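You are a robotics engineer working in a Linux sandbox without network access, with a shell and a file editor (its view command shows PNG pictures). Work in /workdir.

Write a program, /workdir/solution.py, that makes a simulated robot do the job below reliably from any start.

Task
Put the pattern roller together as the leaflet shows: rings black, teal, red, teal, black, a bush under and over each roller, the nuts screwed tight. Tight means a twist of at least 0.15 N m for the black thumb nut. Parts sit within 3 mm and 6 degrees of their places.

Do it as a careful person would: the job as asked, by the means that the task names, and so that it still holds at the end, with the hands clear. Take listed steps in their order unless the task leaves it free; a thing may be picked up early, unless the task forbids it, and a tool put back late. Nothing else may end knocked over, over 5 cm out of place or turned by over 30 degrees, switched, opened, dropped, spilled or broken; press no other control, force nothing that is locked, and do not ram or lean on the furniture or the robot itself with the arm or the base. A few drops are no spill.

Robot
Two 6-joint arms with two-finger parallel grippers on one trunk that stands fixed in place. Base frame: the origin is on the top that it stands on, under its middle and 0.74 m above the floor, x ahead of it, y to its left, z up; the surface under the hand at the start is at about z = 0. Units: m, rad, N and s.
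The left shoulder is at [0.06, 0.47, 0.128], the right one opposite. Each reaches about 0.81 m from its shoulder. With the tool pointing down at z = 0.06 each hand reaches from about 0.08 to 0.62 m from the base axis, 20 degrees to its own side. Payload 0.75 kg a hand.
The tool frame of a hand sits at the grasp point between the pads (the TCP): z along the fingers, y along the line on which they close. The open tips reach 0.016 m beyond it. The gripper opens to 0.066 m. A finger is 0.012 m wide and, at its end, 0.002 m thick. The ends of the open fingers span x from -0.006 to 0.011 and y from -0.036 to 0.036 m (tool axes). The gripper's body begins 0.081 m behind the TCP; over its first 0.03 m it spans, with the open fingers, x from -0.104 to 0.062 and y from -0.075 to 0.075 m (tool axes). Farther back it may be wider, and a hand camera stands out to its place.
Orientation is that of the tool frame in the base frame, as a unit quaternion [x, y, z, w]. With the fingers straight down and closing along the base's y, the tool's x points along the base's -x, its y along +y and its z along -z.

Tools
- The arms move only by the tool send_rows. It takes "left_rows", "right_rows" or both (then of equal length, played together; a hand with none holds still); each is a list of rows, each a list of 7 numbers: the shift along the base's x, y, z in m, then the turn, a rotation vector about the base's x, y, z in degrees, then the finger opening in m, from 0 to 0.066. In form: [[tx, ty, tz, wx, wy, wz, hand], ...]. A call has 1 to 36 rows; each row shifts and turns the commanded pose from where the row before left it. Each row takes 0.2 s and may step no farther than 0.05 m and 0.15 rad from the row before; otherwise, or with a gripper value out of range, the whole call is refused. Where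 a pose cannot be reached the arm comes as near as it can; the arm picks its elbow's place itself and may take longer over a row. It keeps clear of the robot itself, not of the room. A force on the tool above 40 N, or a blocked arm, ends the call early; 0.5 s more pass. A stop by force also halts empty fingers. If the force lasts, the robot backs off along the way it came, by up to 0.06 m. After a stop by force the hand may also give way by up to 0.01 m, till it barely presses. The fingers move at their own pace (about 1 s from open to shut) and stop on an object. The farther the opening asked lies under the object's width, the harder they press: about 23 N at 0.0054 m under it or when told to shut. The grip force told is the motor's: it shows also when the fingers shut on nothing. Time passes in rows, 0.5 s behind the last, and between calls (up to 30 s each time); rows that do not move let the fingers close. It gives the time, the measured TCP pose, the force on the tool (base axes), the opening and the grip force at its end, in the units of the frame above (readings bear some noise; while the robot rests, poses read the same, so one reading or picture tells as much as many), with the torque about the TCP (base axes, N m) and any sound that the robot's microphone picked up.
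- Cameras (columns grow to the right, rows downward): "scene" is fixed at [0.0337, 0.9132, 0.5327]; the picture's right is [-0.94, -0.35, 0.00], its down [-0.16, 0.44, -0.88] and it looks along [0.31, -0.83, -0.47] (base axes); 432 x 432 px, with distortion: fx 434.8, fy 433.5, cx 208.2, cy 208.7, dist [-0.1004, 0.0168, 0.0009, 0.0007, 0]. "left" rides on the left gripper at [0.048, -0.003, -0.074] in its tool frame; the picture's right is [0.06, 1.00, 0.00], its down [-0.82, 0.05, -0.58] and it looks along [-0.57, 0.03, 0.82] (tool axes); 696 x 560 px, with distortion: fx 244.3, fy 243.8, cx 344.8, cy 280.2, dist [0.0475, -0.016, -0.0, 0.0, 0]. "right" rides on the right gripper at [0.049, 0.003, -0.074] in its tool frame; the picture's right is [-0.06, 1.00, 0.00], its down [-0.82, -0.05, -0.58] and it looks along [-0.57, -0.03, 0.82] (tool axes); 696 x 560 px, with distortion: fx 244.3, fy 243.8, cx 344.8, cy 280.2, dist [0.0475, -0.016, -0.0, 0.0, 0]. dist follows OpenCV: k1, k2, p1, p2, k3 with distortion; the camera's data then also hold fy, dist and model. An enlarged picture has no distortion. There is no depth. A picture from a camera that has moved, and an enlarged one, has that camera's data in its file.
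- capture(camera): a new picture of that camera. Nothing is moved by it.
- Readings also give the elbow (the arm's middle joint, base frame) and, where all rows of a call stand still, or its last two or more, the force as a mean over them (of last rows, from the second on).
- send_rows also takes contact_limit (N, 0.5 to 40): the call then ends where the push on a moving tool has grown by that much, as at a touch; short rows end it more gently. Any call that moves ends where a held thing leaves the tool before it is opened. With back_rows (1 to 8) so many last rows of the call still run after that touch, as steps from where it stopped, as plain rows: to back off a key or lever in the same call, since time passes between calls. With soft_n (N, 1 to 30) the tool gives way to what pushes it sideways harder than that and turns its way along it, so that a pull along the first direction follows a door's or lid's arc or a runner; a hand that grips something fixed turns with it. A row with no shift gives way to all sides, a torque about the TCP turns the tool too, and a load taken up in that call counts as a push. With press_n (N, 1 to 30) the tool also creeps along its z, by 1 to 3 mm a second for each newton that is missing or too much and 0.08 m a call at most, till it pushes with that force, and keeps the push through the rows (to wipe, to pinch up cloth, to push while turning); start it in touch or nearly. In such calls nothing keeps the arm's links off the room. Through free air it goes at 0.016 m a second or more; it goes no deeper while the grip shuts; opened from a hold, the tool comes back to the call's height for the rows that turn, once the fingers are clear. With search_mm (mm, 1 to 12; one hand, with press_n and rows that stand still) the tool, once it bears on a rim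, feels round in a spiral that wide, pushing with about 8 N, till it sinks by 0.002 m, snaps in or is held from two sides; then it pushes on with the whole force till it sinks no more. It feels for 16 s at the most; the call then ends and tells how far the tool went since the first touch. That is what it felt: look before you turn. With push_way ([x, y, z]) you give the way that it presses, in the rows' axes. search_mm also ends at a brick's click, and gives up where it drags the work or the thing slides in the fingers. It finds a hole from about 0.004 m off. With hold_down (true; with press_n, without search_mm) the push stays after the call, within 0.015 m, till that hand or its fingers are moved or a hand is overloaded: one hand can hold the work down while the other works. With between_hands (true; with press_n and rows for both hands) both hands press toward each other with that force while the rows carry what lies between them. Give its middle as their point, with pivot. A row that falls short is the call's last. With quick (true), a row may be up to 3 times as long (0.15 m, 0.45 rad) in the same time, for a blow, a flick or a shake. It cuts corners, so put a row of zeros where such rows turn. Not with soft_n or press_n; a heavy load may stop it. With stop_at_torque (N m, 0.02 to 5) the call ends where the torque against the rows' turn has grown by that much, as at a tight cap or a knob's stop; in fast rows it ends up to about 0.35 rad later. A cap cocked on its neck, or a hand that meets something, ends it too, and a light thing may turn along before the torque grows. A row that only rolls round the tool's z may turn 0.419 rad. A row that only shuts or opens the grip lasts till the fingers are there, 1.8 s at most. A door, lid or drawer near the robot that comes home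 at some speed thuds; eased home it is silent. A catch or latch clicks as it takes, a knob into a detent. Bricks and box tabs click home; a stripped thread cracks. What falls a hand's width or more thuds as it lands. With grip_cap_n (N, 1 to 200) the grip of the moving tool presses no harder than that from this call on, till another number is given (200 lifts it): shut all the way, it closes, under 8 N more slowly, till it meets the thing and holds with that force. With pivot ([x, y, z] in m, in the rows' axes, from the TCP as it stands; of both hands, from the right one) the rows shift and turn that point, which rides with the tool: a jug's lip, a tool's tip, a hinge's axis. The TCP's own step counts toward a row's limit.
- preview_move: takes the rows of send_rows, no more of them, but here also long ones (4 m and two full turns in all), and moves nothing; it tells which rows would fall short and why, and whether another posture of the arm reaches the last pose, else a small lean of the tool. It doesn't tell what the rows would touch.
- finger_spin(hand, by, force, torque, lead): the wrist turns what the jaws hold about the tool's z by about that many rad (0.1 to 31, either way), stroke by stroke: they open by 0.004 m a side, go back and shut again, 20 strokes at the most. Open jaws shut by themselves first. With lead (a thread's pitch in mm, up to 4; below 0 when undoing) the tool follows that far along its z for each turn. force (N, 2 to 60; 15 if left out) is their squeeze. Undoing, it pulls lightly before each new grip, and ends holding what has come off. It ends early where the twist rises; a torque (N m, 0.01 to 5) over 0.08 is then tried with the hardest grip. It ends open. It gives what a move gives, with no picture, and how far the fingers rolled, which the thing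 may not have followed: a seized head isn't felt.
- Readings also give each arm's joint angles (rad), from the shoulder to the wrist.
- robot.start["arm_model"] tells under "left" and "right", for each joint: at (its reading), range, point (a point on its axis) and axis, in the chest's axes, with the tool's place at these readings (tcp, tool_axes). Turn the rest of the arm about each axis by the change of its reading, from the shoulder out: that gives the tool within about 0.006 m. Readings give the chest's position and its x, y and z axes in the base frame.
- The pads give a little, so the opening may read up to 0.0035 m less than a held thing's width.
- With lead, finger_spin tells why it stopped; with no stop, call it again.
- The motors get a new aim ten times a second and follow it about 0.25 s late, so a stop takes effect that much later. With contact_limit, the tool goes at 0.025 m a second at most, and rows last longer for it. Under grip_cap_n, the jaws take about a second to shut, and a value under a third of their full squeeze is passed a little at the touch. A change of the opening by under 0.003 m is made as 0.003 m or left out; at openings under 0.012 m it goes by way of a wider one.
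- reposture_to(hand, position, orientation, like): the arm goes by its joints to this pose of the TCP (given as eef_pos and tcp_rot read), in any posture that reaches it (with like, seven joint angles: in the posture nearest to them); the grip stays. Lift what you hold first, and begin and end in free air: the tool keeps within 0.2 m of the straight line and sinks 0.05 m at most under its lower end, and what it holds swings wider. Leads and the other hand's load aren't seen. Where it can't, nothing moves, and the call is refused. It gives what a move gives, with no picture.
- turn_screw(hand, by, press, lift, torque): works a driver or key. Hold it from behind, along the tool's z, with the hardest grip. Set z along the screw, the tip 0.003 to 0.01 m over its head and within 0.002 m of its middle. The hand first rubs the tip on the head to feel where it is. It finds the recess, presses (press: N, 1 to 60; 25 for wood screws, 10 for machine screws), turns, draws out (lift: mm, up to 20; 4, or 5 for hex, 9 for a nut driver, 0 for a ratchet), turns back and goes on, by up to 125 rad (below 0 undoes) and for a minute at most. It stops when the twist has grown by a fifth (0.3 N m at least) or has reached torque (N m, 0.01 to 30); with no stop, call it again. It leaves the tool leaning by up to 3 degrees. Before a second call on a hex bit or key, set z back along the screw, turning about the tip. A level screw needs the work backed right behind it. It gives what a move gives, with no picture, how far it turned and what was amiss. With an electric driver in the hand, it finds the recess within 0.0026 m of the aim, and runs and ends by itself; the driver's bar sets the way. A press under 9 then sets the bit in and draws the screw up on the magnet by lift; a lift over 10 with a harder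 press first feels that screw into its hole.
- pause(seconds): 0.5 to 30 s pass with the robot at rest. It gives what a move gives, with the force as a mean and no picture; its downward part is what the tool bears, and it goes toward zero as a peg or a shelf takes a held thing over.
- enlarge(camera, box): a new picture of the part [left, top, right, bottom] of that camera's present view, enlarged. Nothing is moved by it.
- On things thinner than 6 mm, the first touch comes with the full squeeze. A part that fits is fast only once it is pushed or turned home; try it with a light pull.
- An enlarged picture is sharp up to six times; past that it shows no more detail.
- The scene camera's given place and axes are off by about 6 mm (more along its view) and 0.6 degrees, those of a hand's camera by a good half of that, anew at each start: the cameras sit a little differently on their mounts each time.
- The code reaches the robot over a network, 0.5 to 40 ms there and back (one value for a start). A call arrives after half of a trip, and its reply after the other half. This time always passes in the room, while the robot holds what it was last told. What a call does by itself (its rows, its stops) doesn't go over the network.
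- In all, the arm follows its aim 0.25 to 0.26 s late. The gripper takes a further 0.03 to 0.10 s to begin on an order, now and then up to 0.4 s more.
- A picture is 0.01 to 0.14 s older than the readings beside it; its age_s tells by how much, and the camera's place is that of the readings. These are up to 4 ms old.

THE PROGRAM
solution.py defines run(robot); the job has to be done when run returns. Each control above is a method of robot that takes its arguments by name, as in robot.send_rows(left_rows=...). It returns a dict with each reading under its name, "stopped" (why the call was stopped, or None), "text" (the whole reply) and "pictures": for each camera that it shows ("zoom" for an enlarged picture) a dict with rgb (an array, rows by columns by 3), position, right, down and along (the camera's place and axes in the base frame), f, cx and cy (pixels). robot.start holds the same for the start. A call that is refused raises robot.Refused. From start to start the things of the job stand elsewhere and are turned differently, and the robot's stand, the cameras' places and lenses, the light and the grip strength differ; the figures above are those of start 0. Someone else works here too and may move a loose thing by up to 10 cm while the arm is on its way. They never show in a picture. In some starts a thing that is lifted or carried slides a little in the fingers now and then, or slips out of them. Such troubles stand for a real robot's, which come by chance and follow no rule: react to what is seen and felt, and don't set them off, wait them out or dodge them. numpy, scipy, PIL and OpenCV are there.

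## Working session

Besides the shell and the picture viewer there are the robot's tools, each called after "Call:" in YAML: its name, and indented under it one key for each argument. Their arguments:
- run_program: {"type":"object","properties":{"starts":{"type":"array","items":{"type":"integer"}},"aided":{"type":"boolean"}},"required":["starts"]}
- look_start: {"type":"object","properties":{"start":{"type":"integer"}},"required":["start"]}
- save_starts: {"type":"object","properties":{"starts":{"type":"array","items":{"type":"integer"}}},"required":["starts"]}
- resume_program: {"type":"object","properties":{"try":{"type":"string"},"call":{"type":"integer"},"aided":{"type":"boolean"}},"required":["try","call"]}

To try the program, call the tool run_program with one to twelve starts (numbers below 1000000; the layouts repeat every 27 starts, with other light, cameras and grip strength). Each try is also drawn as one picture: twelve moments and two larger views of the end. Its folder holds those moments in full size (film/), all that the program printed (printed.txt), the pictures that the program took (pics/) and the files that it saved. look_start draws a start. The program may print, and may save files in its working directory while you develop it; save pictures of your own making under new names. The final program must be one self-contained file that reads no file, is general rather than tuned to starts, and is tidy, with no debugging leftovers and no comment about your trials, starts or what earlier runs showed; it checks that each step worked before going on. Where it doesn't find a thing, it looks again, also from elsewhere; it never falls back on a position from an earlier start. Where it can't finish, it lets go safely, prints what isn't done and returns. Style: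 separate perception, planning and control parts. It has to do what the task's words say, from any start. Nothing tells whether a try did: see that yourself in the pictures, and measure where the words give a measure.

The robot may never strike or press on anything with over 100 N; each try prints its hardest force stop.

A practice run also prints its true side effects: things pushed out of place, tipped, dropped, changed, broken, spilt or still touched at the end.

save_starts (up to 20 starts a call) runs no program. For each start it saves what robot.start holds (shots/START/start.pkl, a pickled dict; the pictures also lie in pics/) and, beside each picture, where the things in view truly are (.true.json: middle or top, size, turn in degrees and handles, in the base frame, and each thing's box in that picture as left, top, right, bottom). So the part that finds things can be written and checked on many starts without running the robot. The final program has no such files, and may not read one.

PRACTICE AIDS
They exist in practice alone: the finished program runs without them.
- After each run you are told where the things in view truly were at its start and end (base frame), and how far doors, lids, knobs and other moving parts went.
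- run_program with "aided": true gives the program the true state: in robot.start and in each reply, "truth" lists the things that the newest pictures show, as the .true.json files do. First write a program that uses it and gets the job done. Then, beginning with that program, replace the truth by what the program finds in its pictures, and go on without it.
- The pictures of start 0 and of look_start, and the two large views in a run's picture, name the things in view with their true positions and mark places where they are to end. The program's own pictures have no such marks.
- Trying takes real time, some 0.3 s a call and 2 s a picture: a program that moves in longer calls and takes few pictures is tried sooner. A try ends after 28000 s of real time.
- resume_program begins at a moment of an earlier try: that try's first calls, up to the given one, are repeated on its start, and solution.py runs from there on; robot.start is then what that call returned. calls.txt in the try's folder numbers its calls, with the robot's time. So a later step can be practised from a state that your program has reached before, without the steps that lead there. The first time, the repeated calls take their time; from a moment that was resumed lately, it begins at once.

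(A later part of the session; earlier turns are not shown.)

```bash
cd /workdir; ls; wc -l src/*; grep -n "def nut_offset" -A45 src/35_parts.py; grep -n "def line_up" -A70 src/50_control.py src/60_job.py | head -150
```

```text
data
dev
final.py
pics
runs
shots
sol_038.py
solution.py
src
src_038
start0
   182 src/00_head.py
   155 src/10_arm.py
   256 src/20_fit.py
   266 src/25_shapes.py
    88 src/30_sight.py
   329 src/35_parts.py
   220 src/40_plan.py
   235 src/45_grasp.py
   208 src/50_control.py
   668 src/60_job.py
  2607 total
243:def nut_offset(view, foot, stud, nuts):
244-    """How far the foot of a held nut is from its stud, by the side plate and the nuts that are on it already. Height is seen less well."""
245-    bare = [y for y in (END_ROD, MIDDLE_ROD, POST) if y != stud and all(abs(place[1] - y) > 0.01 for place in nuts)]
246-    tip = np.array([0, stud, TIP])
247-    fits = [fit_shape([view], CageTop(nuts, bare), pose(foot - tip - 0.7 * MM * EZ), spread(3 * MM, 0.01), reaches, view.screens, pivot=foot)
248-            for reaches in ([13, 7, 4, 3], [5, 4, 3])]
249-    score, offset = max(((fit.score, norm((foot - apply(fit.T, tip)) * (1, 1, 0.4))) for fit in fits), key=lambda pair: pair[0] - 15 * pair[1])
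250-    note("offset", round(score, 2), offset / MM, [(round(fit.score, 2), (foot - apply(fit.T, tip)) / MM) for fit in fits])
251-    return offset if score > 0.3 else math.inf
252-
253-
254-class Scene:
255-    """The map of the parts: the loose ones, and those that are on the cage."""
256-
257-    TRUSTED, BEYOND_DOUBT = 0.44, 0.5
258-
259-    def __init__(self):
260-        self.loose, self.mounted = [], []
261-
262-    def solids(self, without=None):
263-        return FIXTURES + POSTS + [solid for part in self.loose + self.mounted if part is not without for solid in part.solids]
264-
265-    def screens(self, view=None, without=None, bench=True):
266-        """What may hide a thing from a camera."""
267-        parts = [part for part in self.loose + self.mounted if part is not without and part.merit > 0]
268-        fixed = [LEAFLET, *((JIG, *POSTS) if bench else ())]
269-        return [*fixed, *(solid for part in parts for solid in part.solids), *(view.screens if view else ())]
270-
271-    def trusted(self, shape):
272-        return sorted((part for part in self.loose if part.shape is shape and part.merit >= self.TRUSTED), key=lambda part: -part.merit)
273-
274-    def lacking(self, shape, held=()):
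275-        return KIT[shape] - len(self.trusted(shape)) - sum(part.shape is shape for part in [*self.mounted, *held])
276-
277-    def review(self, view):
278-        """Stops trusting the parts that a view should show well and doesn't. Black ones on the table are too faint for that."""
279-        for part in [part for part in self.loose if as_seen(part.shape, part.T) is part.shape]:
280-            if part.merit > 0 and norm(part.place - view.eye) < 0.3 and view.shows(view.project(part.points), 10).mean() > 0.9:
281-                screens = self.screens(view, part)
282-                if hidden(view.eye, part.points, screens).mean() < 0.1:
283-                    if fit_part([view], part.shape, part.T, 5 * MM, screens).score < 0.3:
284-                        part.merit = 0.0
285-
286-    def discover(self, shape, views, others=(), held=()):
287-        """Adds the parts of a shape that are lacking, or may have been moved, where they show in these views and the others."""
288-        found = []
src/60_job.py:386:    def line_up(self, hand, seat):
src/60_job.py-387-        """Brings the held part over its stud by sight. Returns the tool's pose at the seat, and the put."""
src/60_job.py-388-        part, put = hand.load, self.plan_put(hand, seat)
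src/60_job.py-389-        if put is None:
src/60_job.py-390-            raise Trouble(f"the {part.shape.name} is held so that it can't go on")
src/60_job.py-391-        over = shifted(put.pose @ inverse(part.T), seat.hover * EZ)
src/60_job.py-392-        stud = np.array([(0, seat.stud, z) for z in (SHOULDER + 4 * MM, TIP)])
src/60_job.py-393-        self.travel(hand, inspection_posture(self.space(hand), over, stud, part.solids, hand.present_lens()))
src/60_job.py-394-        self.look_round(hand)
src/60_job.py-395-        tip = np.array([(0, seat.stud, z) for z in (SHOULDER - 0.01, TIP)])
src/60_job.py-396-        view = self.look(hand, np.vstack([tip, apply(hand.tool, part.points)]), finest=0.8 * part.shape.finest)
src/60_job.py-397-        self.measure_load(hand, view)
src/60_job.py-398-        view.screens = [Placed(solid, hand.model.tool(view.q)) for solid in part.solids]
src/60_job.py-399-        cage = fit_cage(view, self.scene.screens(view, bench=False))
src/60_job.py-400-        note("cage", round(cage.score, 2), cage.count, (apply(cage.T, tip[1]) - tip[1]) / MM, turn_vector(cage.T[:3, :3]) / DEG)
src/60_job.py-401-        T = (cage.T if worth(cage) > 0.3 else pose()) @ put.pose @ inverse(part.T)
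src/60_job.py-402-        over = shifted(T, seat.hover * EZ)
src/60_job.py-403-        self.travel(hand, self.space(hand).raised(hand.posture(over), 14 * MM))
src/60_job.py-404-        note("above", gap(over, hand.tool)[:3] / MM)
src/60_job.py-405-        hand.settle(over, 0.5 * MM, point=apply(part.T, -part.shape.height / 2 * EZ))
src/60_job.py-406-        return T, put
src/60_job.py-407-
src/60_job.py-408-    def feel_down(self, hand, T, rise):
src/60_job.py-409-        """Lowers the tool to so far above T; where the part catches, rubs it in. Returns T, moved to where it went in."""
src/60_job.py-410-        for attempt in range(7):
src/60_job.py-411-            if attempt:
src/60_job.py-412-                hand.rub(shifted(T, (rise + short - 4.5 * MM) * EZ), (2.2 + 0.3 * attempt) * MM, np.array([0, 90]) * DEG + 0.6 * attempt)
src/60_job.py-413-            hand.slide(shifted(T, rise * EZ), 4 * MM)
src/60_job.py-414-            off = hand.tool[:3, 3] - T[:3, 3]
src/60_job.py-415-            short = off[2] - rise
src/60_job.py-416-            note("down", (off - rise * EZ) / MM, hand.reading("wrist_force"))
src/60_job.py-417-            if norm(off[:2]) > 7 * MM:
src/60_job.py-418-                break
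src/60_job.py-419-            if short < 4.5 * MM:
src/60_job.py-420-                return shifted(T, off * (0.7, 0.7, 0)) if attempt else T
src/60_job.py-421-        raise Trouble(f"the {hand.load.shape.name} didn't go on")
src/60_job.py-422-
src/60_job.py-423-    def slide_home(self, hand, T, release):
src/60_job.py-424-        """Lowers a threaded part in stages to so far above T. Where it binds, lines up anew by how it lies in the fingers."""
src/60_job.py-425-        for _ in range(10):
src/60_job.py-426-            rise = max(release, hand.tool[2, 3] - T[2, 3] - 25 * MM)
src/60_job.py-427-            hand.slide(shifted(T, rise * EZ), 10 * MM)
src/60_job.py-428-            short = hand.tool[2, 3] - T[2, 3] - rise
src/60_job.py-429-            note("seat", gap(shifted(T, rise * EZ), hand.tool)[:3] / MM, hand.reading("wrist_force"), rise / MM)
src/60_job.py-430-            if short > 9 * MM:
src/60_job.py-431-                hand.slide(shifted(T, (rise + short + 3 * MM) * EZ))
src/60_job.py-432-                goal = T @ hand.load.T
src/60_job.py-433-                self.measure_load(hand)
src/60_job.py-434-                T = goal @ inverse(hand.load.T)
src/60_job.py-435-            elif rise == release:
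src/60_job.py-436-                if short > 3 * MM:
src/60_job.py-437-                    hand.slide(shifted(T, (rise - short) * EZ))
src/60_job.py-438-                break
src/60_job.py-439-        return T
src/60_job.py-440-
src/60_job.py-441-    def thread_on(self, hand, seat):
src/60_job.py-442-        T, put = self.line_up(hand, seat)
src/60_job.py-443-        past_tip = seat.hover - 16 * MM
src/60_job.py-444-        try:
src/60_job.py-445-            for rise in [past_tip] * int(past_tip > seat.entered + 4 * MM) + [seat.entered]:
src/60_job.py-446-                T = self.feel_down(hand, T, rise)
src/60_job.py-447-        except Trouble:
src/60_job.py-448-            if hand.has_load:
src/60_job.py-449-                hand.slide(shifted(T, (seat.hover + 6 * MM) * EZ))
src/60_job.py-450-                raise
src/60_job.py-451-        hand.load.felt_on = hand.has_load
src/60_job.py-452-        if hand.has_load and put.release < seat.entered:
src/60_job.py-453-            with contextlib.suppress(Trouble):
src/60_job.py-454-                T = self.slide_home(hand, T, put.release)
src/60_job.py-455-        self.let_go(hand, T, seat.hover, self.scene.mounted).T = put.pose
src/60_job.py-456-
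```

```bash
cd /workdir; cat src/60_job.py
```

```text
# ======================================================================================
# Control: the two arms at the bench
# ======================================================================================

class Workplace:
    """Moves the arms about among the things and keeps the map of them up to date."""

    FIRST_LOOKS = [(0.33, 0.16, 0), (0.28, 0.08, 40), (0.36, 0.1, -40), (0.25, 0.25, -30)]
    TOUR = [((-0.05, 0.14, 0.24), -40, 0), ((0.02, 0.16, 0.22), 40, -10), ((-0.03, 0.06, 0.22), -90, 15), ((0.08, 0.2, 0.2), 90, -10)]
    SPOTS = np.array([(x, y, 0.03) for x in np.arange(-0.22, 0.25, 0.04) for y in np.arange(-0.5, 0.48, 0.04)
                      if LEAFLET.distance(np.array([x, y, 0.03])) > 0.01 and JIG.distance(np.array([x, y, 0.03])) > 0.01])

    def __init__(self, robot):
        self.link, self.scene = Link(robot), Scene()
        self.hands = [Hand(self.link, side) for side in ("left", "right")]
        self.parked, self.chance = set(), np.random.default_rng(0)

    def other(self, hand):
        return self.hands[hand is self.hands[0]]

    def holder(self):
        return next((hand for hand in self.hands if hand.load), None)

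    def note_lost(self, shape, place):
        """Marks where to begin the search for a part."""
        self.scene.loose.append(Part(shape, resting(shape, place, np.eye(3)), 0.0))

    def park_posture(self, hand):
        return hand.chain.solve(pose((0.25, math.copysign(0.44, hand.chain.shoulder[1]), 0.28), DOWN))

    def other_arm(self, hand):
        """The other arm where it waits while this one works."""
        return arm_solids(self.other(hand).model, self.park_posture(self.other(hand)))

    def space(self, hand, opening=0.0):
        load = load_clusters(hand.load.shape, hand.load.T) if hand.load else ()
        return Space(hand.model, self.scene.solids() + self.other_arm(hand), max(opening, hand.width), load)

    def travel(self, hand, goal, opening=None):
        self.park(self.other(hand))
        self.parked.discard(hand)
        if opening is not None and abs(opening - hand.opening) > 2 * MM and self.space(hand, opening).room([hand.q])[0] > 5 * MM:
            hand.grip(opening)
        hand.swing_to(self.space(hand).route(hand.q, goal))
        if opening is not None and abs(opening - hand.opening) > 2 * MM:
            hand.grip(opening)

    def park(self, hand):
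        if hand not in self.parked:
            hand.swing_to(self.space(hand).route(hand.q, self.park_posture(hand)))
            self.parked.add(hand)

    def look(self, hand, points=None, **options):
        view = hand.look(points, **options)
        view.screens = self.other_arm(hand) + trunk_solids(hand.model)
        if hand.load:
            view.screens += [Placed(solid, hand.model.tool(view.q)) for solid in hand.load.solids]
        return view

    def look_round(self, hand, others=()):
        """Takes a whole picture, and corrects the arm's model and the map by it."""
        view, held = self.look(hand), [hand.load] if hand.load else []
        if register(view, self.scene.screens(view, bench=False)):
            self.scene.review(view)
            for shape in KIT:
                if self.scene.trusted(shape) or self.scene.lacking(shape, held) > 0:
                    self.scene.discover(shape, [view], others, held)
            self.scene.tidy(held)
        return view

    def get_bearings(self):
        """Finds the bench with each hand's camera, learns how the arms truly move, and maps the parts."""
        for hand in self.hands:
            hand.swing_to([self.park_posture(hand)], WIDE_OPEN)
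            self.parked.add(hand)
        views = []
        for hand in self.hands:
            own = self.find_bench_with(hand)
            side = math.copysign(1, hand.chain.shoulder[1])
            for (x, y, z), yaw, pitch in self.TOUR:
                hand.swing_to([hand.posture(pose((x, side * (y + 0.04) - 0.04, z), tool_axes(side * yaw * DEG, pitch * DEG)))])
                own.append(hand.look())
                register(own[-1])
            for view in self.sweep(hand, Hand.look, own, np.zeros(4)):
                register(view)
            hand.model.mount = find_mount(own, hand.told_mount)
            hand.model.restart(hand.model.stand)
            views += [view for view in own if register(view)]
            hand.swing_to([self.park_posture(hand)])
        for view in views:
            view.screens = self.other_arm(view.hand) + trunk_solids(view.hand.model)
        for shape in KIT:
            self.scene.discover(shape, views)

    def find_bench_with(self, hand):
        side, views = math.copysign(1, hand.chain.shoulder[1]), [hand.first_view]
        for x, y, yaw in self.FIRST_LOOKS:
            hand.swing_to([hand.posture(pose((x, side * y, 0.24), tool_axes(side * yaw * DEG)))])
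            views.append(hand.look())
            hand.model.mount = find_mount(views, hand.told_mount)
            views[-1].T = hand.model.camera(views[-1].q)
            bench = find_bench(views[-1])
            if bench:
                hand.model.restart(inverse(pose(bench.T[:3, 3] * (1, 1, 0), about_z(math.atan2(bench.T[1, 0], bench.T[0, 0])))))
                register(views[-1])
                return views[-1:]
        raise Trouble("the bench with the cage wasn't found")

    def sweep(self, hand, look, views, offset):
        """Looks over a hand's side of the bench till all of it has been seen twice. Yields each new view."""
        side = math.copysign(1, hand.chain.shoulder[1])
        spots = self.SPOTS[side * (self.SPOTS[:, 1] + 0.04) > -0.05]
        seen = sum((well_seen(view, spots) for view in views), np.zeros(len(spots)))
        for _ in range(8):
            wanted = np.array([1, 0.3, 0])[np.minimum(seen, 2).astype(int)]
            space = Space(hand.model, self.scene.solids(), WIDE_OPEN)
            q, clear = survey_posture(space, hand.q, spots, wanted, self.scene.screens(), hand.lens, offset)
            if q is None or wanted @ clear < 2.5:
                return
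            hand.swing_to(space.route(hand.q, q), WIDE_OPEN)
            seen += clear
            views.append(look(hand))
            yield views[-1]

    def search(self, shape, hands):
        """Looks over the bench again, from other places each time, until a part of this shape turns up."""
        for hand in hands:
            self.travel(hand, self.park_posture(hand), WIDE_OPEN)
            views, offset = [], self.chance.uniform((-0.04, -0.06, -0.03, -0.4), (0.04, 0.06, 0, 0.4))
            for _ in self.sweep(hand, lambda hand: self.look_round(hand, views), views, offset):
                if self.scene.trusted(shape):
                    return
        raise Trouble(f"no {shape.name} was found")

    def search_cage_roof(self, hand):
        """Looks for a nut that has come to stand on the side plate."""
        points = apply(pose((0, 0, TIP)), PLATE.corners)
        self.travel(hand, viewpoint(self.space(hand, WIDE_OPEN), hand.q, points, [], 0.06), WIDE_OPEN)
        self.look_round(hand)
        self.scene.discover_stranded(self.look(hand, points, finest=NUT.finest))

    def examine(self, hand, part):
        """Looks at a part from near by, and from another side if its attitude is in doubt."""
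        shape, views, guesses = part.shape, [], [part.T]
        distance = 0.05 + 0.35 * np.ptp(shape.corners, axis=0).max()
        for _ in range(3):
            screens, eyes = self.scene.screens(without=part), [view.eye for view in views]
            self.travel(hand, viewpoint(self.space(hand, WIDE_OPEN), hand.q, part.points, screens, distance, eyes), WIDE_OPEN)
            self.look_round(hand)
            if part.merit == 0:
                break
            views.append(self.look(hand, part.points, finest=shape.finest))
            fits = likeliest_poses(views, shape, guesses, self.scene.screens(views[-1], part))
            note("examine", shape.name, [(round(fit.score, 2), round(tilt_of(shape, fit.T) / DEG)) for fit in fits[:5]], fits and fits[0].T[:3, 3] / MM)
            if not fits or worth(fits[0]) < 0.3:
                break
            if worth(fits[0]) > (1.0 if shape is NUT else 0.65, 0.56, 0.48)[len(views) - 1]:
                part.T, part.merit = above_ground(shape, fits[0].T, views[-1].eye), worth(fits[0])
                return
            guesses = [fit.T for fit in fits[:3]]
        part.merit = 0.0
        raise Trouble(f"the {shape.name} isn't where it was")

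    def measure_load(self, hand, view=None):
        """Finds how the part lies in the fingers."""
        part = hand.load
        if not hand.has_load:
            raise Trouble(f"the {part.shape.name} has slipped out of the fingers")
        view = view or self.look(hand, apply(hand.tool, part.points), finest=part.shape.finest)
        fit = fit_held(view, part.shape, part.T)
        note("held", round(fit.score, 2), fit.count, gap(part.T, fit.T)[:3] / MM, gap(part.T, fit.T)[3:] / DEG)
        if worth(fit) < 0.3:
            raise Trouble(f"the {part.shape.name} can't be made out in the fingers")
        part.T = fit.T

    def take(self, hand, part, pick):
        """Goes to a part, looks once more, grips it and lifts it."""
        to_tool = inverse(pick.hold.held)
        part.T = part.T @ pick.symmetry
        T = part.T @ to_tool
        part.tried.append(T)
        self.travel(hand, hand.posture(shifted(T, -pick.back * T[:3, 2])), pick.opening)
        view = self.look(hand, part.points, finest=part.shape.finest)
        fit = fit_nearby(view, part.shape, part.T, self.scene.screens(view, part))
        note("before", round(fit.score, 2), fit.count, gap(part.T, fit.T)[:3] / MM, gap(part.T, fit.T)[3:] / DEG)
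        if worth(fit) < 0.4:
            raise Trouble(f"the {part.shape.name} isn't where it was")
        part.T = above_ground(part.shape, fit.T, view.eye)
        T = part.T @ to_tool
        hand.settle(shifted(T, -pick.back * T[:3, 2]), 1 * MM, T[:3, 2], PAD)
        hand.slide(T)
        note("at part", (T[:3, :3].T @ gap(T, hand.tool)[:3]) / MM)
        hand.held_width = hand.grip(0)
        note("grip", hand.width / MM, hand.reading("finger_force"))
        if abs(hand.width - pick.hold.width) > 6 * MM:
            hand.grip(pick.opening)
            hand.slide(shifted(T, -pick.back * T[:3, 2]))
            raise Trouble(f"the fingers missed the {part.shape.name}")
        self.scene.loose.remove(part)
        way_up = part.T[:3, 2] * np.sign(part.T[2, 2]) if lift_of(part) > 0.03 else EZ
        lifted = shifted(T, lift_of(part) * way_up)
        hand.load, part.T, part.failures, part.tried = part, inverse(hand.tool) @ part.T, 0, []
        part.T[1, 3] = pick.hold.held[1, 3]
        hand.slide(lifted)
        self.measure_load(hand)

    def push(self, hand, part, push):
        """Pushes a part along with the shut fingers."""
        back = -PUSH_BACK * push.start[:3, 2]
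        self.travel(hand, hand.posture(shifted(push.start, back)), 0.0)
        hand.settle(shifted(push.start, back), 1.5 * MM, push.start[:3, 2], PAD)
        try:
            hand.slide(push.start)
            note("behind", gap(push.start, hand.tool)[:3] / MM)
            hand.slide(shifted(push.start, push.stroke), contact_limit=25)
        finally:
            note("pushed", gap(shifted(push.start, push.stroke), hand.tool)[:3] / MM)
            heading = unit(push.stroke)
            part.T = shifted(part.T, max(0.0, gap(push.start, hand.tool)[:3] @ heading - PUSH_GAP + 4 * MM) * heading)
            hand.slide(shifted(hand.model.tool(hand.wish), back - 4 * MM * heading))

    def plan_put(self, hand, seat):
        hold = Hold(hand.load.T, hand.width, 0.0)
        return plan_put(hand.model, self.scene.solids() + self.other_arm(hand), hold, seat, hand.q, slack=0.02)

    def let_go(self, hand, T, rise, parts):
        """Opens the fingers, notes the part among these and goes straight up to so far above T."""
        part, hand.load = hand.load, None
        part.T = hand.tool @ part.T
        parts.append(part)
        hand.grip(hand.held_width + LET_GO + 2 * MM)
        hand.slide(shifted(T, rise * EZ))
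        note("left", gap(shifted(T, rise * EZ), hand.tool)[:3] / MM)
        return part

    def put_down(self, hand, seats):
        """Puts the held part on the first of these seats on the board that the arm can manage and that is seen to be free."""
        part = hand.load
        for seat in seats:
            put = self.plan_put(hand, seat)
            if put is None:
                continue
            over, spot = shifted(put.pose @ inverse(part.T), seat.hover * EZ), apply(put.pose, part.shape.corners)
            self.travel(hand, inspection_posture(self.space(hand), over, spot, part.solids, hand.present_lens()))
            self.look_round(hand)
            self.measure_load(hand)
            T = put.pose @ inverse(part.T)
            if self.space(hand, hand.width + LET_GO).room([hand.posture(shifted(T, put.release * EZ))], floors=False)[0] > 0:
                self.travel(hand, hand.posture(shifted(T, seat.hover * EZ)))
                hand.settle(shifted(T, seat.hover * EZ), 3 * MM)
                hand.slide(shifted(T, put.release * EZ))
                self.let_go(hand, T, seat.hover, self.scene.loose)
                part.T = resting(part.shape, put.pose[:3, 3], put.pose[:3, :3] if tilt_of(part.shape, put.pose) > 0.6 else np.eye(3))
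                return
        raise Trouble(f"there is nowhere to put the {part.shape.name} down")

    def set_aside(self, hand):
        """Puts the held part down on the board, upright if it can."""
        part = hand.load
        spots = free_spots(self.scene, part, [hand.model])
        self.put_down(hand, [board_seat(part.shape, spot, tilts) for tilts in [*ways_to_stand(part.shape), LYING] for spot in spots[:4]])


# ======================================================================================
# The job
# ======================================================================================

def stacked(stud, bottom, *shapes):
    levels = bottom + np.cumsum([0] + [shape.height for shape in shapes])
    return [(shape, stud, level) for shape, level in zip(shapes, levels)]


def trouble_with(part):
    """Ranks the parts of a kind: one that is in the way comes first, then those that are near, well seen and haven't failed."""
    return part.failures + 2 * max(0.0, 0.65 - part.merit) + norm(part.place) - 2 * is_stranded(part.shape, part.T)


ROLLER_BOTTOM, ROLLER_TOP = CAGE_FLOOR + BUSH.height, CAGE_FLOOR + BUSH.height + FOAM.height
STEPS = [(BUSH, END_ROD, CAGE_FLOOR), (BUSH, MIDDLE_ROD, CAGE_FLOOR),
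         *stacked(END_ROD, ROLLER_BOTTOM, BLACK_RING, TEAL_RING, RED_RING, TEAL_RING, BLACK_RING),
         (FOAM, MIDDLE_ROD, ROLLER_BOTTOM), (BUSH, END_ROD, ROLLER_TOP), (BUSH, MIDDLE_ROD, ROLLER_TOP),
         (HANDLE, POST, CAGE_FLOOR), (PLATE, MIDDLE_ROD, SHOULDER),
         *[(NUT, stud, PLATE_TOP) for stud in (MIDDLE_ROD, END_ROD, POST)]]
< truncated lines 286-375 >
...cene.solids(part) + rollers):
                with contextlib.suppress(Trouble):
                    self.examine(self.nearest_hands(part.place)[0], part)
                    self.restage(part, dict(seats)[part.shape])

    def can_finish_from(self, part, spot, seat):
        was, part.T = part.T, resting(part.shape, spot, np.eye(3))
        plan = self.best_plan(part, seat)
        part.T = was
        return plan is not None

    def line_up(self, hand, seat):
        """Brings the held part over its stud by sight. Returns the tool's pose at the seat, and the put."""
        part, put = hand.load, self.plan_put(hand, seat)
        if put is None:
            raise Trouble(f"the {part.shape.name} is held so that it can't go on")
        over = shifted(put.pose @ inverse(part.T), seat.hover * EZ)
        stud = np.array([(0, seat.stud, z) for z in (SHOULDER + 4 * MM, TIP)])
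        self.travel(hand, inspection_posture(self.space(hand), over, stud, part.solids, hand.present_lens()))
        self.look_round(hand)
        tip = np.array([(0, seat.stud, z) for z in (SHOULDER - 0.01, TIP)])
        view = self.look(hand, np.vstack([tip, apply(hand.tool, part.points)]), finest=0.8 * part.shape.finest)
        self.measure_load(hand, view)
        view.screens = [Placed(solid, hand.model.tool(view.q)) for solid in part.solids]
        cage = fit_cage(view, self.scene.screens(view, bench=False))
        note("cage", round(cage.score, 2), cage.count, (apply(cage.T, tip[1]) - tip[1]) / MM, turn_vector(cage.T[:3, :3]) / DEG)
        T = (cage.T if worth(cage) > 0.3 else pose()) @ put.pose @ inverse(part.T)
        over = shifted(T, seat.hover * EZ)
        self.travel(hand, self.space(hand).raised(hand.posture(over), 14 * MM))
        note("above", gap(over, hand.tool)[:3] / MM)
        hand.settle(over, 0.5 * MM, point=apply(part.T, -part.shape.height / 2 * EZ))
        return T, put

    def feel_down(self, hand, T, rise):
        """Lowers the tool to so far above T; where the part catches, rubs it in. Returns T, moved to where it went in."""
        for attempt in range(7):
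            if attempt:
                hand.rub(shifted(T, (rise + short - 4.5 * MM) * EZ), (2.2 + 0.3 * attempt) * MM, np.array([0, 90]) * DEG + 0.6 * attempt)
            hand.slide(shifted(T, rise * EZ), 4 * MM)
            off = hand.tool[:3, 3] - T[:3, 3]
            short = off[2] - rise
            note("down", (off - rise * EZ) / MM, hand.reading("wrist_force"))
            if norm(off[:2]) > 7 * MM:
                break
            if short < 4.5 * MM:
                return shifted(T, off * (0.7, 0.7, 0)) if attempt else T
        raise Trouble(f"the {hand.load.shape.name} didn't go on")

    def slide_home(self, hand, T, release):
        """Lowers a threaded part in stages to so far above T. Where it binds, lines up anew by how it lies in the fingers."""
        for _ in range(10):
            rise = max(release, hand.tool[2, 3] - T[2, 3] - 25 * MM)
            hand.slide(shifted(T, rise * EZ), 10 * MM)
            short = hand.tool[2, 3] - T[2, 3] - rise
            note("seat", gap(shifted(T, rise * EZ), hand.tool)[:3] / MM, hand.reading("wrist_force"), rise / MM)
            if short > 9 * MM:
                hand.slide(shifted(T, (rise + short + 3 * MM) * EZ))
                goal = T @ hand.load.T
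                self.measure_load(hand)
                T = goal @ inverse(hand.load.T)
            elif rise == release:
                if short > 3 * MM:
                    hand.slide(shifted(T, (rise - short) * EZ))
                break
        return T

    def thread_on(self, hand, seat):
        T, put = self.line_up(hand, seat)
        past_tip = seat.hover - 16 * MM
        try:
            for rise in [past_tip] * int(past_tip > seat.entered + 4 * MM) + [seat.entered]:
                T = self.feel_down(hand, T, rise)
        except Trouble:
            if hand.has_load:
                hand.slide(shifted(T, (seat.hover + 6 * MM) * EZ))
                raise
        hand.load.felt_on = hand.has_load
        if hand.has_load and put.release < seat.entered:
            with contextlib.suppress(Trouble):
                T = self.slide_home(hand, T, put.release)
        self.let_go(hand, T, seat.hover, self.scene.mounted).T = put.pose

    def check_seated(self, hand, part):
        """Makes sure that a part sits where it belongs, if need be from other sides and with the other hand's camera."""
        eyes, best = [], 0.0
        for looker in (hand, hand, hand, self.other(hand)):
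            with contextlib.suppress(Trouble):
                if eyes:
                    screens = self.scene.screens(without=part)
                    self.travel(looker, viewpoint(self.space(looker, WIDE_OPEN), looker.q, part.points, screens, 0.08, eyes), WIDE_OPEN)
                    self.look_round(looker)
                view = self.look(looker, part.points, finest=part.shape.finest)
                eyes.append(view.eye)
                fit = fit_part([view], part.shape, part.T, 2.5 * MM, self.scene.screens(view, part), tip=0.03)
                note("seated", round(fit.score, 2), fit.count, gap(part.T, fit.T)[:3] / MM, gap(part.T, fit.T)[3:] / DEG)
                if worth(fit) > 0.45 and norm(fit.T[:3, 3] - part.place - 1.5 * MM * EZ) < 4 * MM:
                    return
                best = max(best, worth(fit))
        if not part.felt_on or (best < 0.2 and not part.shape.pale):
            self.give_up_on(part)
            raise Trouble(f"the {part.shape.name} isn't on the cage")
        if best > 0.55:
            raise Trouble(f"the {part.shape.name} isn't on its seat")
        print(f"The {part.shape.name} was felt to go on, but can't be made out there.")

    def give_up_on(self, part):
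        self.scene.mounted.remove(part)
        self.tightened.pop(part, None)
        self.note_lost(part.shape, part.place)

    def has_caught(self, hand, stud):
        """Whether a picture shows the held nut right over its stud."""
        view = self.look(hand, (0, stud, PLATE_TOP) + revolved([(0.03, 0)], 8), finest=0.8 * NUT.finest)
        self.measure_load(hand, view)
        foot = apply(hand.model.tool(view.q) @ hand.load.T, -NUT.height / 2 * EZ)
        return nut_offset(view, foot, stud, [part.place for part in self.tightened]) < (2.2 + 0.1 * len(self.failed)) * MM

    def start_nut(self, hand, seat):
        """Presses the held nut on its stud, gives it the first turn, and lets go if it has caught. Returns the middle of its seat."""
        T, put = self.line_up(hand, seat)
        part, foot = hand.load, apply(T @ hand.load.T, -NUT.height / 2 * EZ)
        hand.slide(shifted(T, 2 * MM * EZ), 3 * MM)
        note("on stud", (apply(hand.tool @ part.T, -NUT.height / 2 * EZ) - foot) / MM, hand.q[5])
        try:
            hand.roll(WRIST_END, 0.25)
            note("started", (apply(hand.tool, FINGERTIPS) - foot) / MM)
            if not self.has_caught(hand, seat.stud):
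                raise Trouble("the thumb nut has missed its stud")
        except Trouble:
            if hand.has_load:
                with contextlib.suppress(Trouble):
                    hand.roll(-WRIST_END - 0.1, 0.25)
                hand.slide(shifted(hand.model.tool(hand.wish), 20 * MM * EZ), 4 * MM)
            else:
                self.leave_on_stud(hand, put)
            raise
        self.leave_on_stud(hand, put)
        return foot

    def leave_on_stud(self, hand, put):
        """Notes a nut as on its stud, where one that slipped out of the fingers is looked for first as well."""
        part, hand.load = hand.load, None
        part.T = put.pose
        self.scene.mounted.append(part)
        self.leave_nut(hand)

    def leave_nut(self, hand):
        hand.grip(NUT_OPENING)
        hand.slide(shifted(hand.model.tool(hand.wish), ABOVE_NUT))

    def return_to_nut(self, hand, part):
        """Brings the open fingers over a nut that is on its stud. Returns the middle of its seat."""
        foot = part.place - NUT.height / 2 * EZ
        poses = [pose(foot + FINGERTIPS + ABOVE_NUT + 10 * MM * EZ, R @ DOWN) for R in BEARINGS]
        postures = [q for q in map(hand.model.solve, poses) if q is not None]
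        if not postures:
            raise Trouble(f"the {hand.side} hand can't reach the nut")
        self.travel(hand, min(postures, key=lambda q: abs(q[5] + WRIST_END)), NUT_OPENING)
        self.look_round(hand)
        if part in self.tightened:
            return self.tightened[part][1]
        view = self.look(hand, part.points, finest=NUT.finest)
        fit = fit_part([view], NUT, shifted(part.T, 4 * MM * EZ), 3 * MM, self.scene.screens(view, part), tip=0.05)
        note("nut again", round(fit.score, 2), fit.count, gap(part.T, fit.T)[:3] / MM)
        if worth(fit) > 0.35:
            return foot + (fit.T[:3, 3] - part.place) * (0.5, 0.5, 0)
        self.give_up_on(part)
        raise Trouble("the thumb nut isn't on its stud")

    def grip_nut(self, hand, tips, inset):
        """From above a nut, grips it with the fingertips at this point, and so far toward the pads' middle from the wrist's axis."""
        R = hand.model.tool(hand.wish)[:3, :3]
        T = pose(tips + FINGERTIPS - inset * R[:, 0], swing(R[:, 2], -EZ) @ R)
        hand.settle(shifted(T, ABOVE_NUT), 1.2 * MM)
        hand.slide(T)
        short = hand.tool[2, 3] - T[2, 3]
        if abs(short) > 1.5 * MM:
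            hand.slide(shifted(T, -0.8 * np.clip(short, -5 * MM, 5 * MM) * EZ))
        note("at nut", 0, short / MM, (apply(hand.tool, FINGERTIPS) - tips) / MM)
        return abs(hand.grip(0) - NUT.width) < 6 * MM

    def turn_nut(self, hand, twists, free_step):
        """One stroke, in steps that are short where the nut resists. Adds the twists felt, and tells whether they show it tight."""
        while hand.wish[5] < WRIST_END:
            step = free_step if free_step > WRIST_END or max(twists[-2:]) < 0.5 * TIGHT else 0.1
            try:
                twists.append(hand.roll(min(WRIST_END, hand.wish[5] + step)) - np.median(hand.idle_twists))
            except Trouble:
                if max(twists[-10:]) > 1.65 * TIGHT:
                    return True
                raise
            if np.mean(sorted(twists[-10:])[-3:]) > 1.65 * TIGHT or np.median(twists[-20:]) > 1.3 * TIGHT:
                return True
        return False

    def tighten(self, hand, part, foot, quick_strokes):
        """Turns a nut stroke by stroke till it is tight. The twist doesn't count where the fingertips may rub on the plate."""
        twists, (step, inset) = [0.0] * 20, (0.15, 2.5 * MM) if part in self.tightened else (0.4, 0.6 * MM)
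        for stroke in range(12):
            hand.idle_twists.append(hand.roll(-WRIST_END))
            quick_strokes *= twists[-1] < 0.8 * TIGHT
            try:
                if not self.grip_nut(hand, foot + (7 + max(0, quick_strokes - stroke)) * MM * EZ, inset):
                    raise Trouble("the fingers missed the thumb nut")
                if self.turn_nut(hand, twists, 2 * WRIST_END if stroke < quick_strokes else step):
                    if apply(hand.tool, FINGERTIPS)[2] > foot[2] + 4 * MM:
                        part.felt_on, self.tightened[part] = True, (hand, foot)
                        return
                    twists += [0.0] * 20
            finally:
                note("turned", stroke, np.median(hand.idle_twists), (np.array(twists[20:][-14:]) * 100).astype(int), hand.wish[5], hand.width / MM, (apply(hand.tool, FINGERTIPS) - foot) / MM)
                self.leave_nut(hand)
        raise Trouble("the thumb nut doesn't get tight")

    def persist(self, task, action):
        """Repeats an action till it works out."""
        self.failed = []
        while len(self.failed) < 12:
            try:
                return action()
            except Trouble as trouble:
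                print(f"{task}: {trouble}")
                self.failed.append(self.worker)
                self.recover()
        raise Trouble(f"one step kept failing ({task})")

    def mount(self, seat, shape, count):
        """Puts a part on its seat as the one after so many others, going on from where an earlier attempt ended."""
        if len(self.scene.mounted) == count:
            if not self.holder():
                self.fetch(shape, seat)
            self.worker = self.holder()
            if shape is NUT:
                foot = self.start_nut(self.worker, seat)
                self.tighten(self.worker, self.scene.mounted[-1], foot, quick_strokes=3)
            else:
                self.thread_on(self.worker, seat)
        elif shape is NUT:
            self.tighten_again(self.worker, self.scene.mounted[-1])
        self.check_seated(self.worker, self.scene.mounted[-1])

    def tighten_again(self, hand, part):
        self.tighten(hand, part, self.return_to_nut(hand, part), quick_strokes=0)

    def do_step(self, shape, stud, bottom):
        seat, count = stud_seat(shape, stud, bottom), len(self.scene.mounted)
        self.persist(f"{shape.name}, {STUD_NAMES[stud]}", lambda: self.mount(seat, shape, count))

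    def go_over_nuts(self):
        """Tightening a nut may ease those before it, so these are tried once more."""
        for part, (hand, _) in list(self.tightened.items())[:-1]:
            note("== again", part.place / MM)
            self.persist("going over the nuts", lambda: self.tighten_again(hand, part))

    def recover(self):
        """Notes a part that has left the fingers, and sets one down that has failed twice as it is held."""
        hand = self.holder()
        if hand and not hand.has_load:
            self.note_lost(hand.load.shape, hand.tool[:3, 3])
            hand.load = None
        elif hand:
            hand.load.failures += 1
            if hand.load.failures > 1:
                with contextlib.suppress(Trouble):
                    self.set_aside(hand)

    def do(self, steps):
        for step in steps:
            note("==", step[0].name, STUD_NAMES[step[1]])
            self.do_step(*step)
            self.steps_done += 1

    def withdraw(self):
        """Sets down what is still held, and takes both hands clear."""
        for hand in sorted(self.hands, key=lambda hand: hand in self.parked):
            for action in (self.set_aside,) * bool(hand.load and hand.has_load) + (self.park,):
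                try:
                    action(hand)
                except Trouble as trouble:
                    print(f"Withdrawing the {hand.side} hand: {trouble}")


def run(robot):
    job = Job(robot)
    try:
        job.get_bearings()
        job.clear_round_cage()
        job.do(STEPS)
        job.go_over_nuts()
        print("The pattern roller is assembled.")
    except Trouble as trouble:
        missing = ", ".join(f"{shape.name} ({STUD_NAMES[stud]})" for shape, stud, _ in STEPS[job.steps_done:])
        print(f"Stopped because {trouble}. Not done: {missing or 'the last check of the nuts'}.")
    job.withdraw()
```

```bash
cd /workdir; sed -n 284,378p src/60_job.py; cat dev/catch_stub.py; cat dev/catchstat.py; cat dev/catchfit.py
```

```text
         (HANDLE, POST, CAGE_FLOOR), (PLATE, MIDDLE_ROD, SHOULDER),
         *[(NUT, stud, PLATE_TOP) for stud in (MIDDLE_ROD, END_ROD, POST)]]
WRIST_END, FINGERTIPS, TIGHT = 2.8, 16 * MM * EZ, 0.15
NUT_OPENING, ABOVE_NUT = NUT.width + 13 * MM, 15 * MM * EZ
STUD_NAMES = {END_ROD: "end rod", MIDDLE_ROD: "middle rod", POST: "square post"}


class Job(Workplace):
    def __init__(self, robot):
        super().__init__(robot)
        self.steps_done, self.worker = 0, None
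        self.failed = []  # the hand at work in each failed attempt at the present step
        self.tightened = {}  # nut: the hand that turned it, and the middle of its seat as that hand found it

    def plan(self, hand, part, seat):
        choice = [SPINNING_HOLD] if part.shape is NUT and seat.stud is not None else None
        return plan_transfer(hand.model, self.scene, self.other_arm(hand), part, seat, hand.q, choice)

    def handicap(self, hand):
        """Grows for a hand that keeps failing at a step, so that the other gets its turn."""
        return 0.4 * max(0, self.failed.count(hand) - 1)

    def best_plan(self, part, seat):
        plans = [(self.plan(hand, part, seat), hand) for hand in self.hands]
        return min((plan for plan in plans if plan[0]), default=None,
                   key=lambda plan: plan[0].cost + 0.15 * (plan[1] in self.parked) + self.handicap(plan[1]))

    def nearest_hands(self, place):
        return sorted(self.hands, key=lambda hand: norm(hand.model.links(hand.q)[0] - place) + self.handicap(hand))

    def fetch(self, shape, seat):
        """Takes a part so that it can go on its seat, setting it down elsewhere first if need be."""
        if shape is NUT and self.scene.lacking(NUT) > 0:
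            with contextlib.suppress(Trouble):
                self.search_cage_roof(self.nearest_hands(CAGE_ROOF.centre)[0])
        for _ in range(4):
            if not self.scene.trusted(shape):
                self.search(shape, self.nearest_hands(next((part.place for part in self.scene.loose if part.shape is shape), EY)))
            options = [(part, self.best_plan(part, seat)) for part in self.scene.trusted(shape)]
            part, plan = min(options, key=lambda option: trouble_with(option[0]) + 0.6 * (option[1] is None))
            part.failures += 1
            self.worker = plan[1] if plan else self.nearest_hands(part.place)[0]
            self.examine(self.worker, part)
            plan = self.best_plan(part, seat)
            if plan:
                pick, self.worker = plan
                note("plan", self.worker.side, round(pick.cost, 2), pick.hold.held[:3, 2], pick.opening, pick.back)
                self.take(self.worker, part, pick)
                return
            self.restage(part, seat)
        raise Trouble(f"no {shape.name} could be taken the right way")

    def restage(self, part, seat):
        """Moves a part to where it can be taken the right way, or at least turns it a step toward upright."""
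        stages = [(LYING, False)] if part.shape is HANDLE else [(UPRIGHT, True), (UPRIGHT, False), (LYING, False)]
        for (tilts, last), hand in itertools.product(stages, self.nearest_hands(part.place)):
            spots = free_spots(self.scene, part, [each.model for each in (self.hands if last else [hand])])
            spots = [spot for spot in spots if not last or self.can_finish_from(part, spot, seat)]
            for k, spot in enumerate(spots[:3]):
                pick = self.plan(hand, part, board_seat(part.shape, spot, tilts))
                if pick:
                    note("restage", hand.side, tilts[0], last, spot / MM, round(pick.cost, 2), pick.hold.held[:3, 2])
                    self.take(hand, part, pick)
                    ways = [LYING] if tilts is LYING else ways_to_stand(part.shape)
                    self.put_down(hand, [board_seat(part.shape, spot, way) for spot in spots[k:] for way in ways])
                    part.failures = -1
                    return
        self.push_out(part)

    def can_be_gripped(self, part, solids):
        solids = solids + part.solids
        return any(plan_pick(hand.model, solids, part, hold, hand.q, 3 * MM) for hold in holds(part.shape) for hand in self.hands)

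    def push_out(self, part):
        """Pushes a part toward the nearest place where there is room to grip it."""
        solids = self.scene.solids(part)
        for way in ways_out(part, solids):
            T = pose_after(part, way)
            if clearance(T, load_clusters(part.shape, pose()), solids)[0] > 0 and self.can_be_gripped(Part(part.shape, T), solids):
                for hand in self.nearest_hands(part.place):
                    push = plan_push(hand.model, solids + self.other_arm(hand), part, way, hand.q)
                    if push:
                        note("push", hand.side, way / MM, round(push.cost, 2), push.start[:3, 2])
                        return self.push(hand, part, push)
        raise Trouble(f"the {part.shape.name} can't be gripped where it lies")

    def clear_round_cage(self):
        """Moves away the parts that the rollers would shut in."""
        seats = [(shape, stud_seat(shape, stud, bottom)) for shape, stud, bottom in STEPS]
        rollers = [solid for shape, seat in seats if shape in (*RINGS, FOAM) for solid in Part(shape, seat.poses[0][0]).solids]
        for part in [part for part in self.scene.loose if JIG.distance(part.place) < 0.08 and part.shape not in (PLATE, HANDLE)]:
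            if not self.can_be_gripped(part, self.scene.solids(part) + rollers):
                with contextlib.suppress(Trouble):
                    self.examine(self.nearest_hands(part.place)[0], part)
                    self.restage(part, dict(seats)[part.shape])
"dev only, aided: tries the start of each nut several times in two ways and logs where it truly is"
import sys; sys.path.insert(0,'/workdir/dev')
from lab import *
CAGE=[None]
def true_nut(s,stud,fresh=True,hand=None):
    if fresh: hand.look()
    tr=s.link.readings.get('truth') or []
    for t in tr:
        if t['name']=='roller cage': CAGE[0]=np.array(t['centre'])
    at=np.array([CAGE[0][0],CAGE[0][1]+stud,0]) if CAGE[0] is not None else np.array([.33,.04+stud,0])
    nuts=[t for t in tr if 'nut' in t['name']]
    if not nuts: return None
    t=min(nuts,key=lambda t:norm(np.array(t['centre'])-at-(0,0,.18)))
    return [round(float(x),1) for x in (np.array(t['centre'])-at)/MM]+[t['tilt']]
def wobble(hand,T,radius):
    a=hand.wish[5]; n=36; qs=[]
    for k in range(1,n+1):
        u=k/n; r=radius*min(1,3*u,5*(1-u)); q=hand.posture(shifted(T,r*about_z(5*math.pi*u)[:,0])); q[5]=a+(WRIST_END-a)*u; qs.append(q)
    hand.move(qs+[None])
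_sn=Job.start_nut; DONE=set()
def start_nut(s,hand,seat):
    if seat.stud not in DONE:
        DONE.add(seat.stud)
        for k in range(6):
            T,put=s.line_up(hand,seat); part,foot=hand.load,apply(T@hand.load.T,-NUT.height/2*EZ)
            hover=true_nut(s,seat.stud,True,hand)
            hand.slide(shifted(T,2*MM*EZ),3*MM); on=true_nut(s,seat.stud,True,hand); onk=(apply(hand.tool@part.T,-NUT.height/2*EZ)-foot)/MM
            try:
                if k%2: wobble(hand,shifted(T,2*MM*EZ),2*MM)
                else: hand.roll(WRIST_END,0.25)
                st=(apply(hand.tool,FINGERTIPS)-foot)/MM
                ok=s.has_caught(hand,seat.stud); after=true_nut(s,seat.stud,False)
                note('TRIAL',json.dumps(dict(k=k,side=hand.side,stud=round(seat.stud/MM),hover=hover,on=on,after=after,ok=bool(ok),onk=onk.round(1).tolist(),st=st.round(1).tolist())))
            finally:
                with contextlib.suppress(Trouble): hand.roll(-WRIST_END-0.1,0.25)
                hand.slide(shifted(hand.model.tool(hand.wish),20*MM*EZ),4*MM)
    return _sn(s,hand,seat)
Job.start_nut=start_nut
def main(job):
    job.get_bearings(); mapped(job)
    try: job.clear_round_cage(); job.do(STEPS)
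    finally: job.withdraw()
run=lab(main)
import re,glob,sys,json,numpy as np
for f in sorted(glob.glob(f'/workdir/runs/{sys.argv[1]}_start*/out.txt')):
    L=open(f).read().split('\n'); print(f.split('/')[-2]); last=None; line=''
    for i,l in enumerate(L):
        if 'TRIAL' in l:
            d=json.loads(l.split('TRIAL ')[1]); o=[m for m in L[i-2:i] if ' offset ' in m]; o=o[-1].split('offset ')[1].split()[:2] if o else ['-','-']
            g=lambda v: '%d,%d,%d/%d'%(round(v[0]),round(v[1]),round(v[2])-170,round(v[3])) if v else '-'
            print(' ',d['side'][0],d['stud'],'AB'[d['k']%2],g(d['hover']),g(d['on']),g(d['after']),'Y' if d['ok'] else 'n',*o)
        elif re.match('^thumb nut.*: ',l): print('   ',l[11:90])
import sys; sys.path.insert(0,'/workdir/dev')
from lab import *
import re
num=lambda s: [float(x) for x in re.findall(r'-?\d+\.?\d*(?:e-?\d+)?',s)]
def trials(pat):
  R=[]
  for f in sorted(glob.glob(f'/workdir/runs/{pat}_start*/out.txt')):
    L=open(f).read().split('\n'); V,F=pickle.load(open(f[:-7]+'views.pkl','rb'))
    for i,l in enumerate(L):
        if 'TRIAL' in l:
            d=json.loads(l.split('TRIAL ')[1]); n=int(l.split()[1][1:]); B=L[i-9:i]
            c=num([m for m in B if ' cage ' in m][-1].split(' cage ')[1]); d['cage']=np.array(c[2:5]); d['run']=f[:-8]; d['n']=n
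            o=[m for m in B if ' offset ' in m][-1]; v=num(o.split('offset ')[1]); d['off']=v[1]; d['fits']=np.array(v[2:]).reshape(2,4)
            d['tool']=V[n-2]['T']@inverse(V[n-2]['mount']); d['held']=V[n-2]['load'][1]; d['V']=V
            d['eye']=V[n]['T'][:3,3]; d['miss']=d['after'][2]>177.5 and np.hypot(*d['after'][:2])>2.4; R.append(d)
  return R
if __name__=='__main__':
  R=trials(sys.argv[1]); np.set_printoptions(precision=2)
  for side in('left','right'):
    for stud in(0,53,-53):
      for first in(True,False):
        S=[d for d in R if d['side']==side and d['stud']==stud and (d['k']==0)==first and d['hover'][2]>179.5]
        if not S: continue
        h=np.array([d['hover'][:2] for d in S]); c=np.array([d['cage'][:2] for d in S])
        kin=np.array([(apply(d['tool']@d['held'],(0,0,0))[:2]/MM-(0,d['stud'])) for d in S])
        print(side,stud,'first' if first else 'later',len(S),'true',h.mean(0),h.std(0),'cage',c.mean(0),c.std(0),'model',kin.mean(0),'true-model',(h-kin).mean(0),(h-kin).std(0),'toolx',np.mean([d['tool'][:2,0] for d in S],0))
  print()
  for d in sorted(R,key=lambda d:-d['off'])[:24]:
    s=unit(d['eye']-(0,d['stud']*MM,TIP)); b=max(d['fits'],key=lambda f:f[0]-.015*norm(f[1:]*(1,1,.4))); flat=b[1:]-s*b[3]/s[2]
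    print(d['run'][-2:],d['n'],d['side'][0],d['off'],'MISS' if d['miss'] else '    ',d['after'][:2],b,'flat',flat[:2],'%.1f'%norm(flat))
  fl=[]
  for d in R:
    s=unit(d['eye']-(0,d['stud']*MM,TIP)); b=max(d['fits'],key=lambda f:f[0]-.015*norm(f[1:]*(1,1,.4))); flat=b[1:]-s*b[3]/s[2]; fl.append((d['miss'],norm(flat),d['side'],flat[:2]@unit(s[:2]),flat[:2]@unit(cross(EZ,s)[:2]),b[3]))
  for side in('left','right'):
    A=np.array([x[3:] for x in fl if not x[0] and x[2]==side]); print(side,'caught: along, across, z',A.mean(0),A.std(0))
  print(np.percentile([x[1] for x in fl if not x[0]],(50,80,90,95,100)),[round(x[1],1) for x in fl if x[0]])
```

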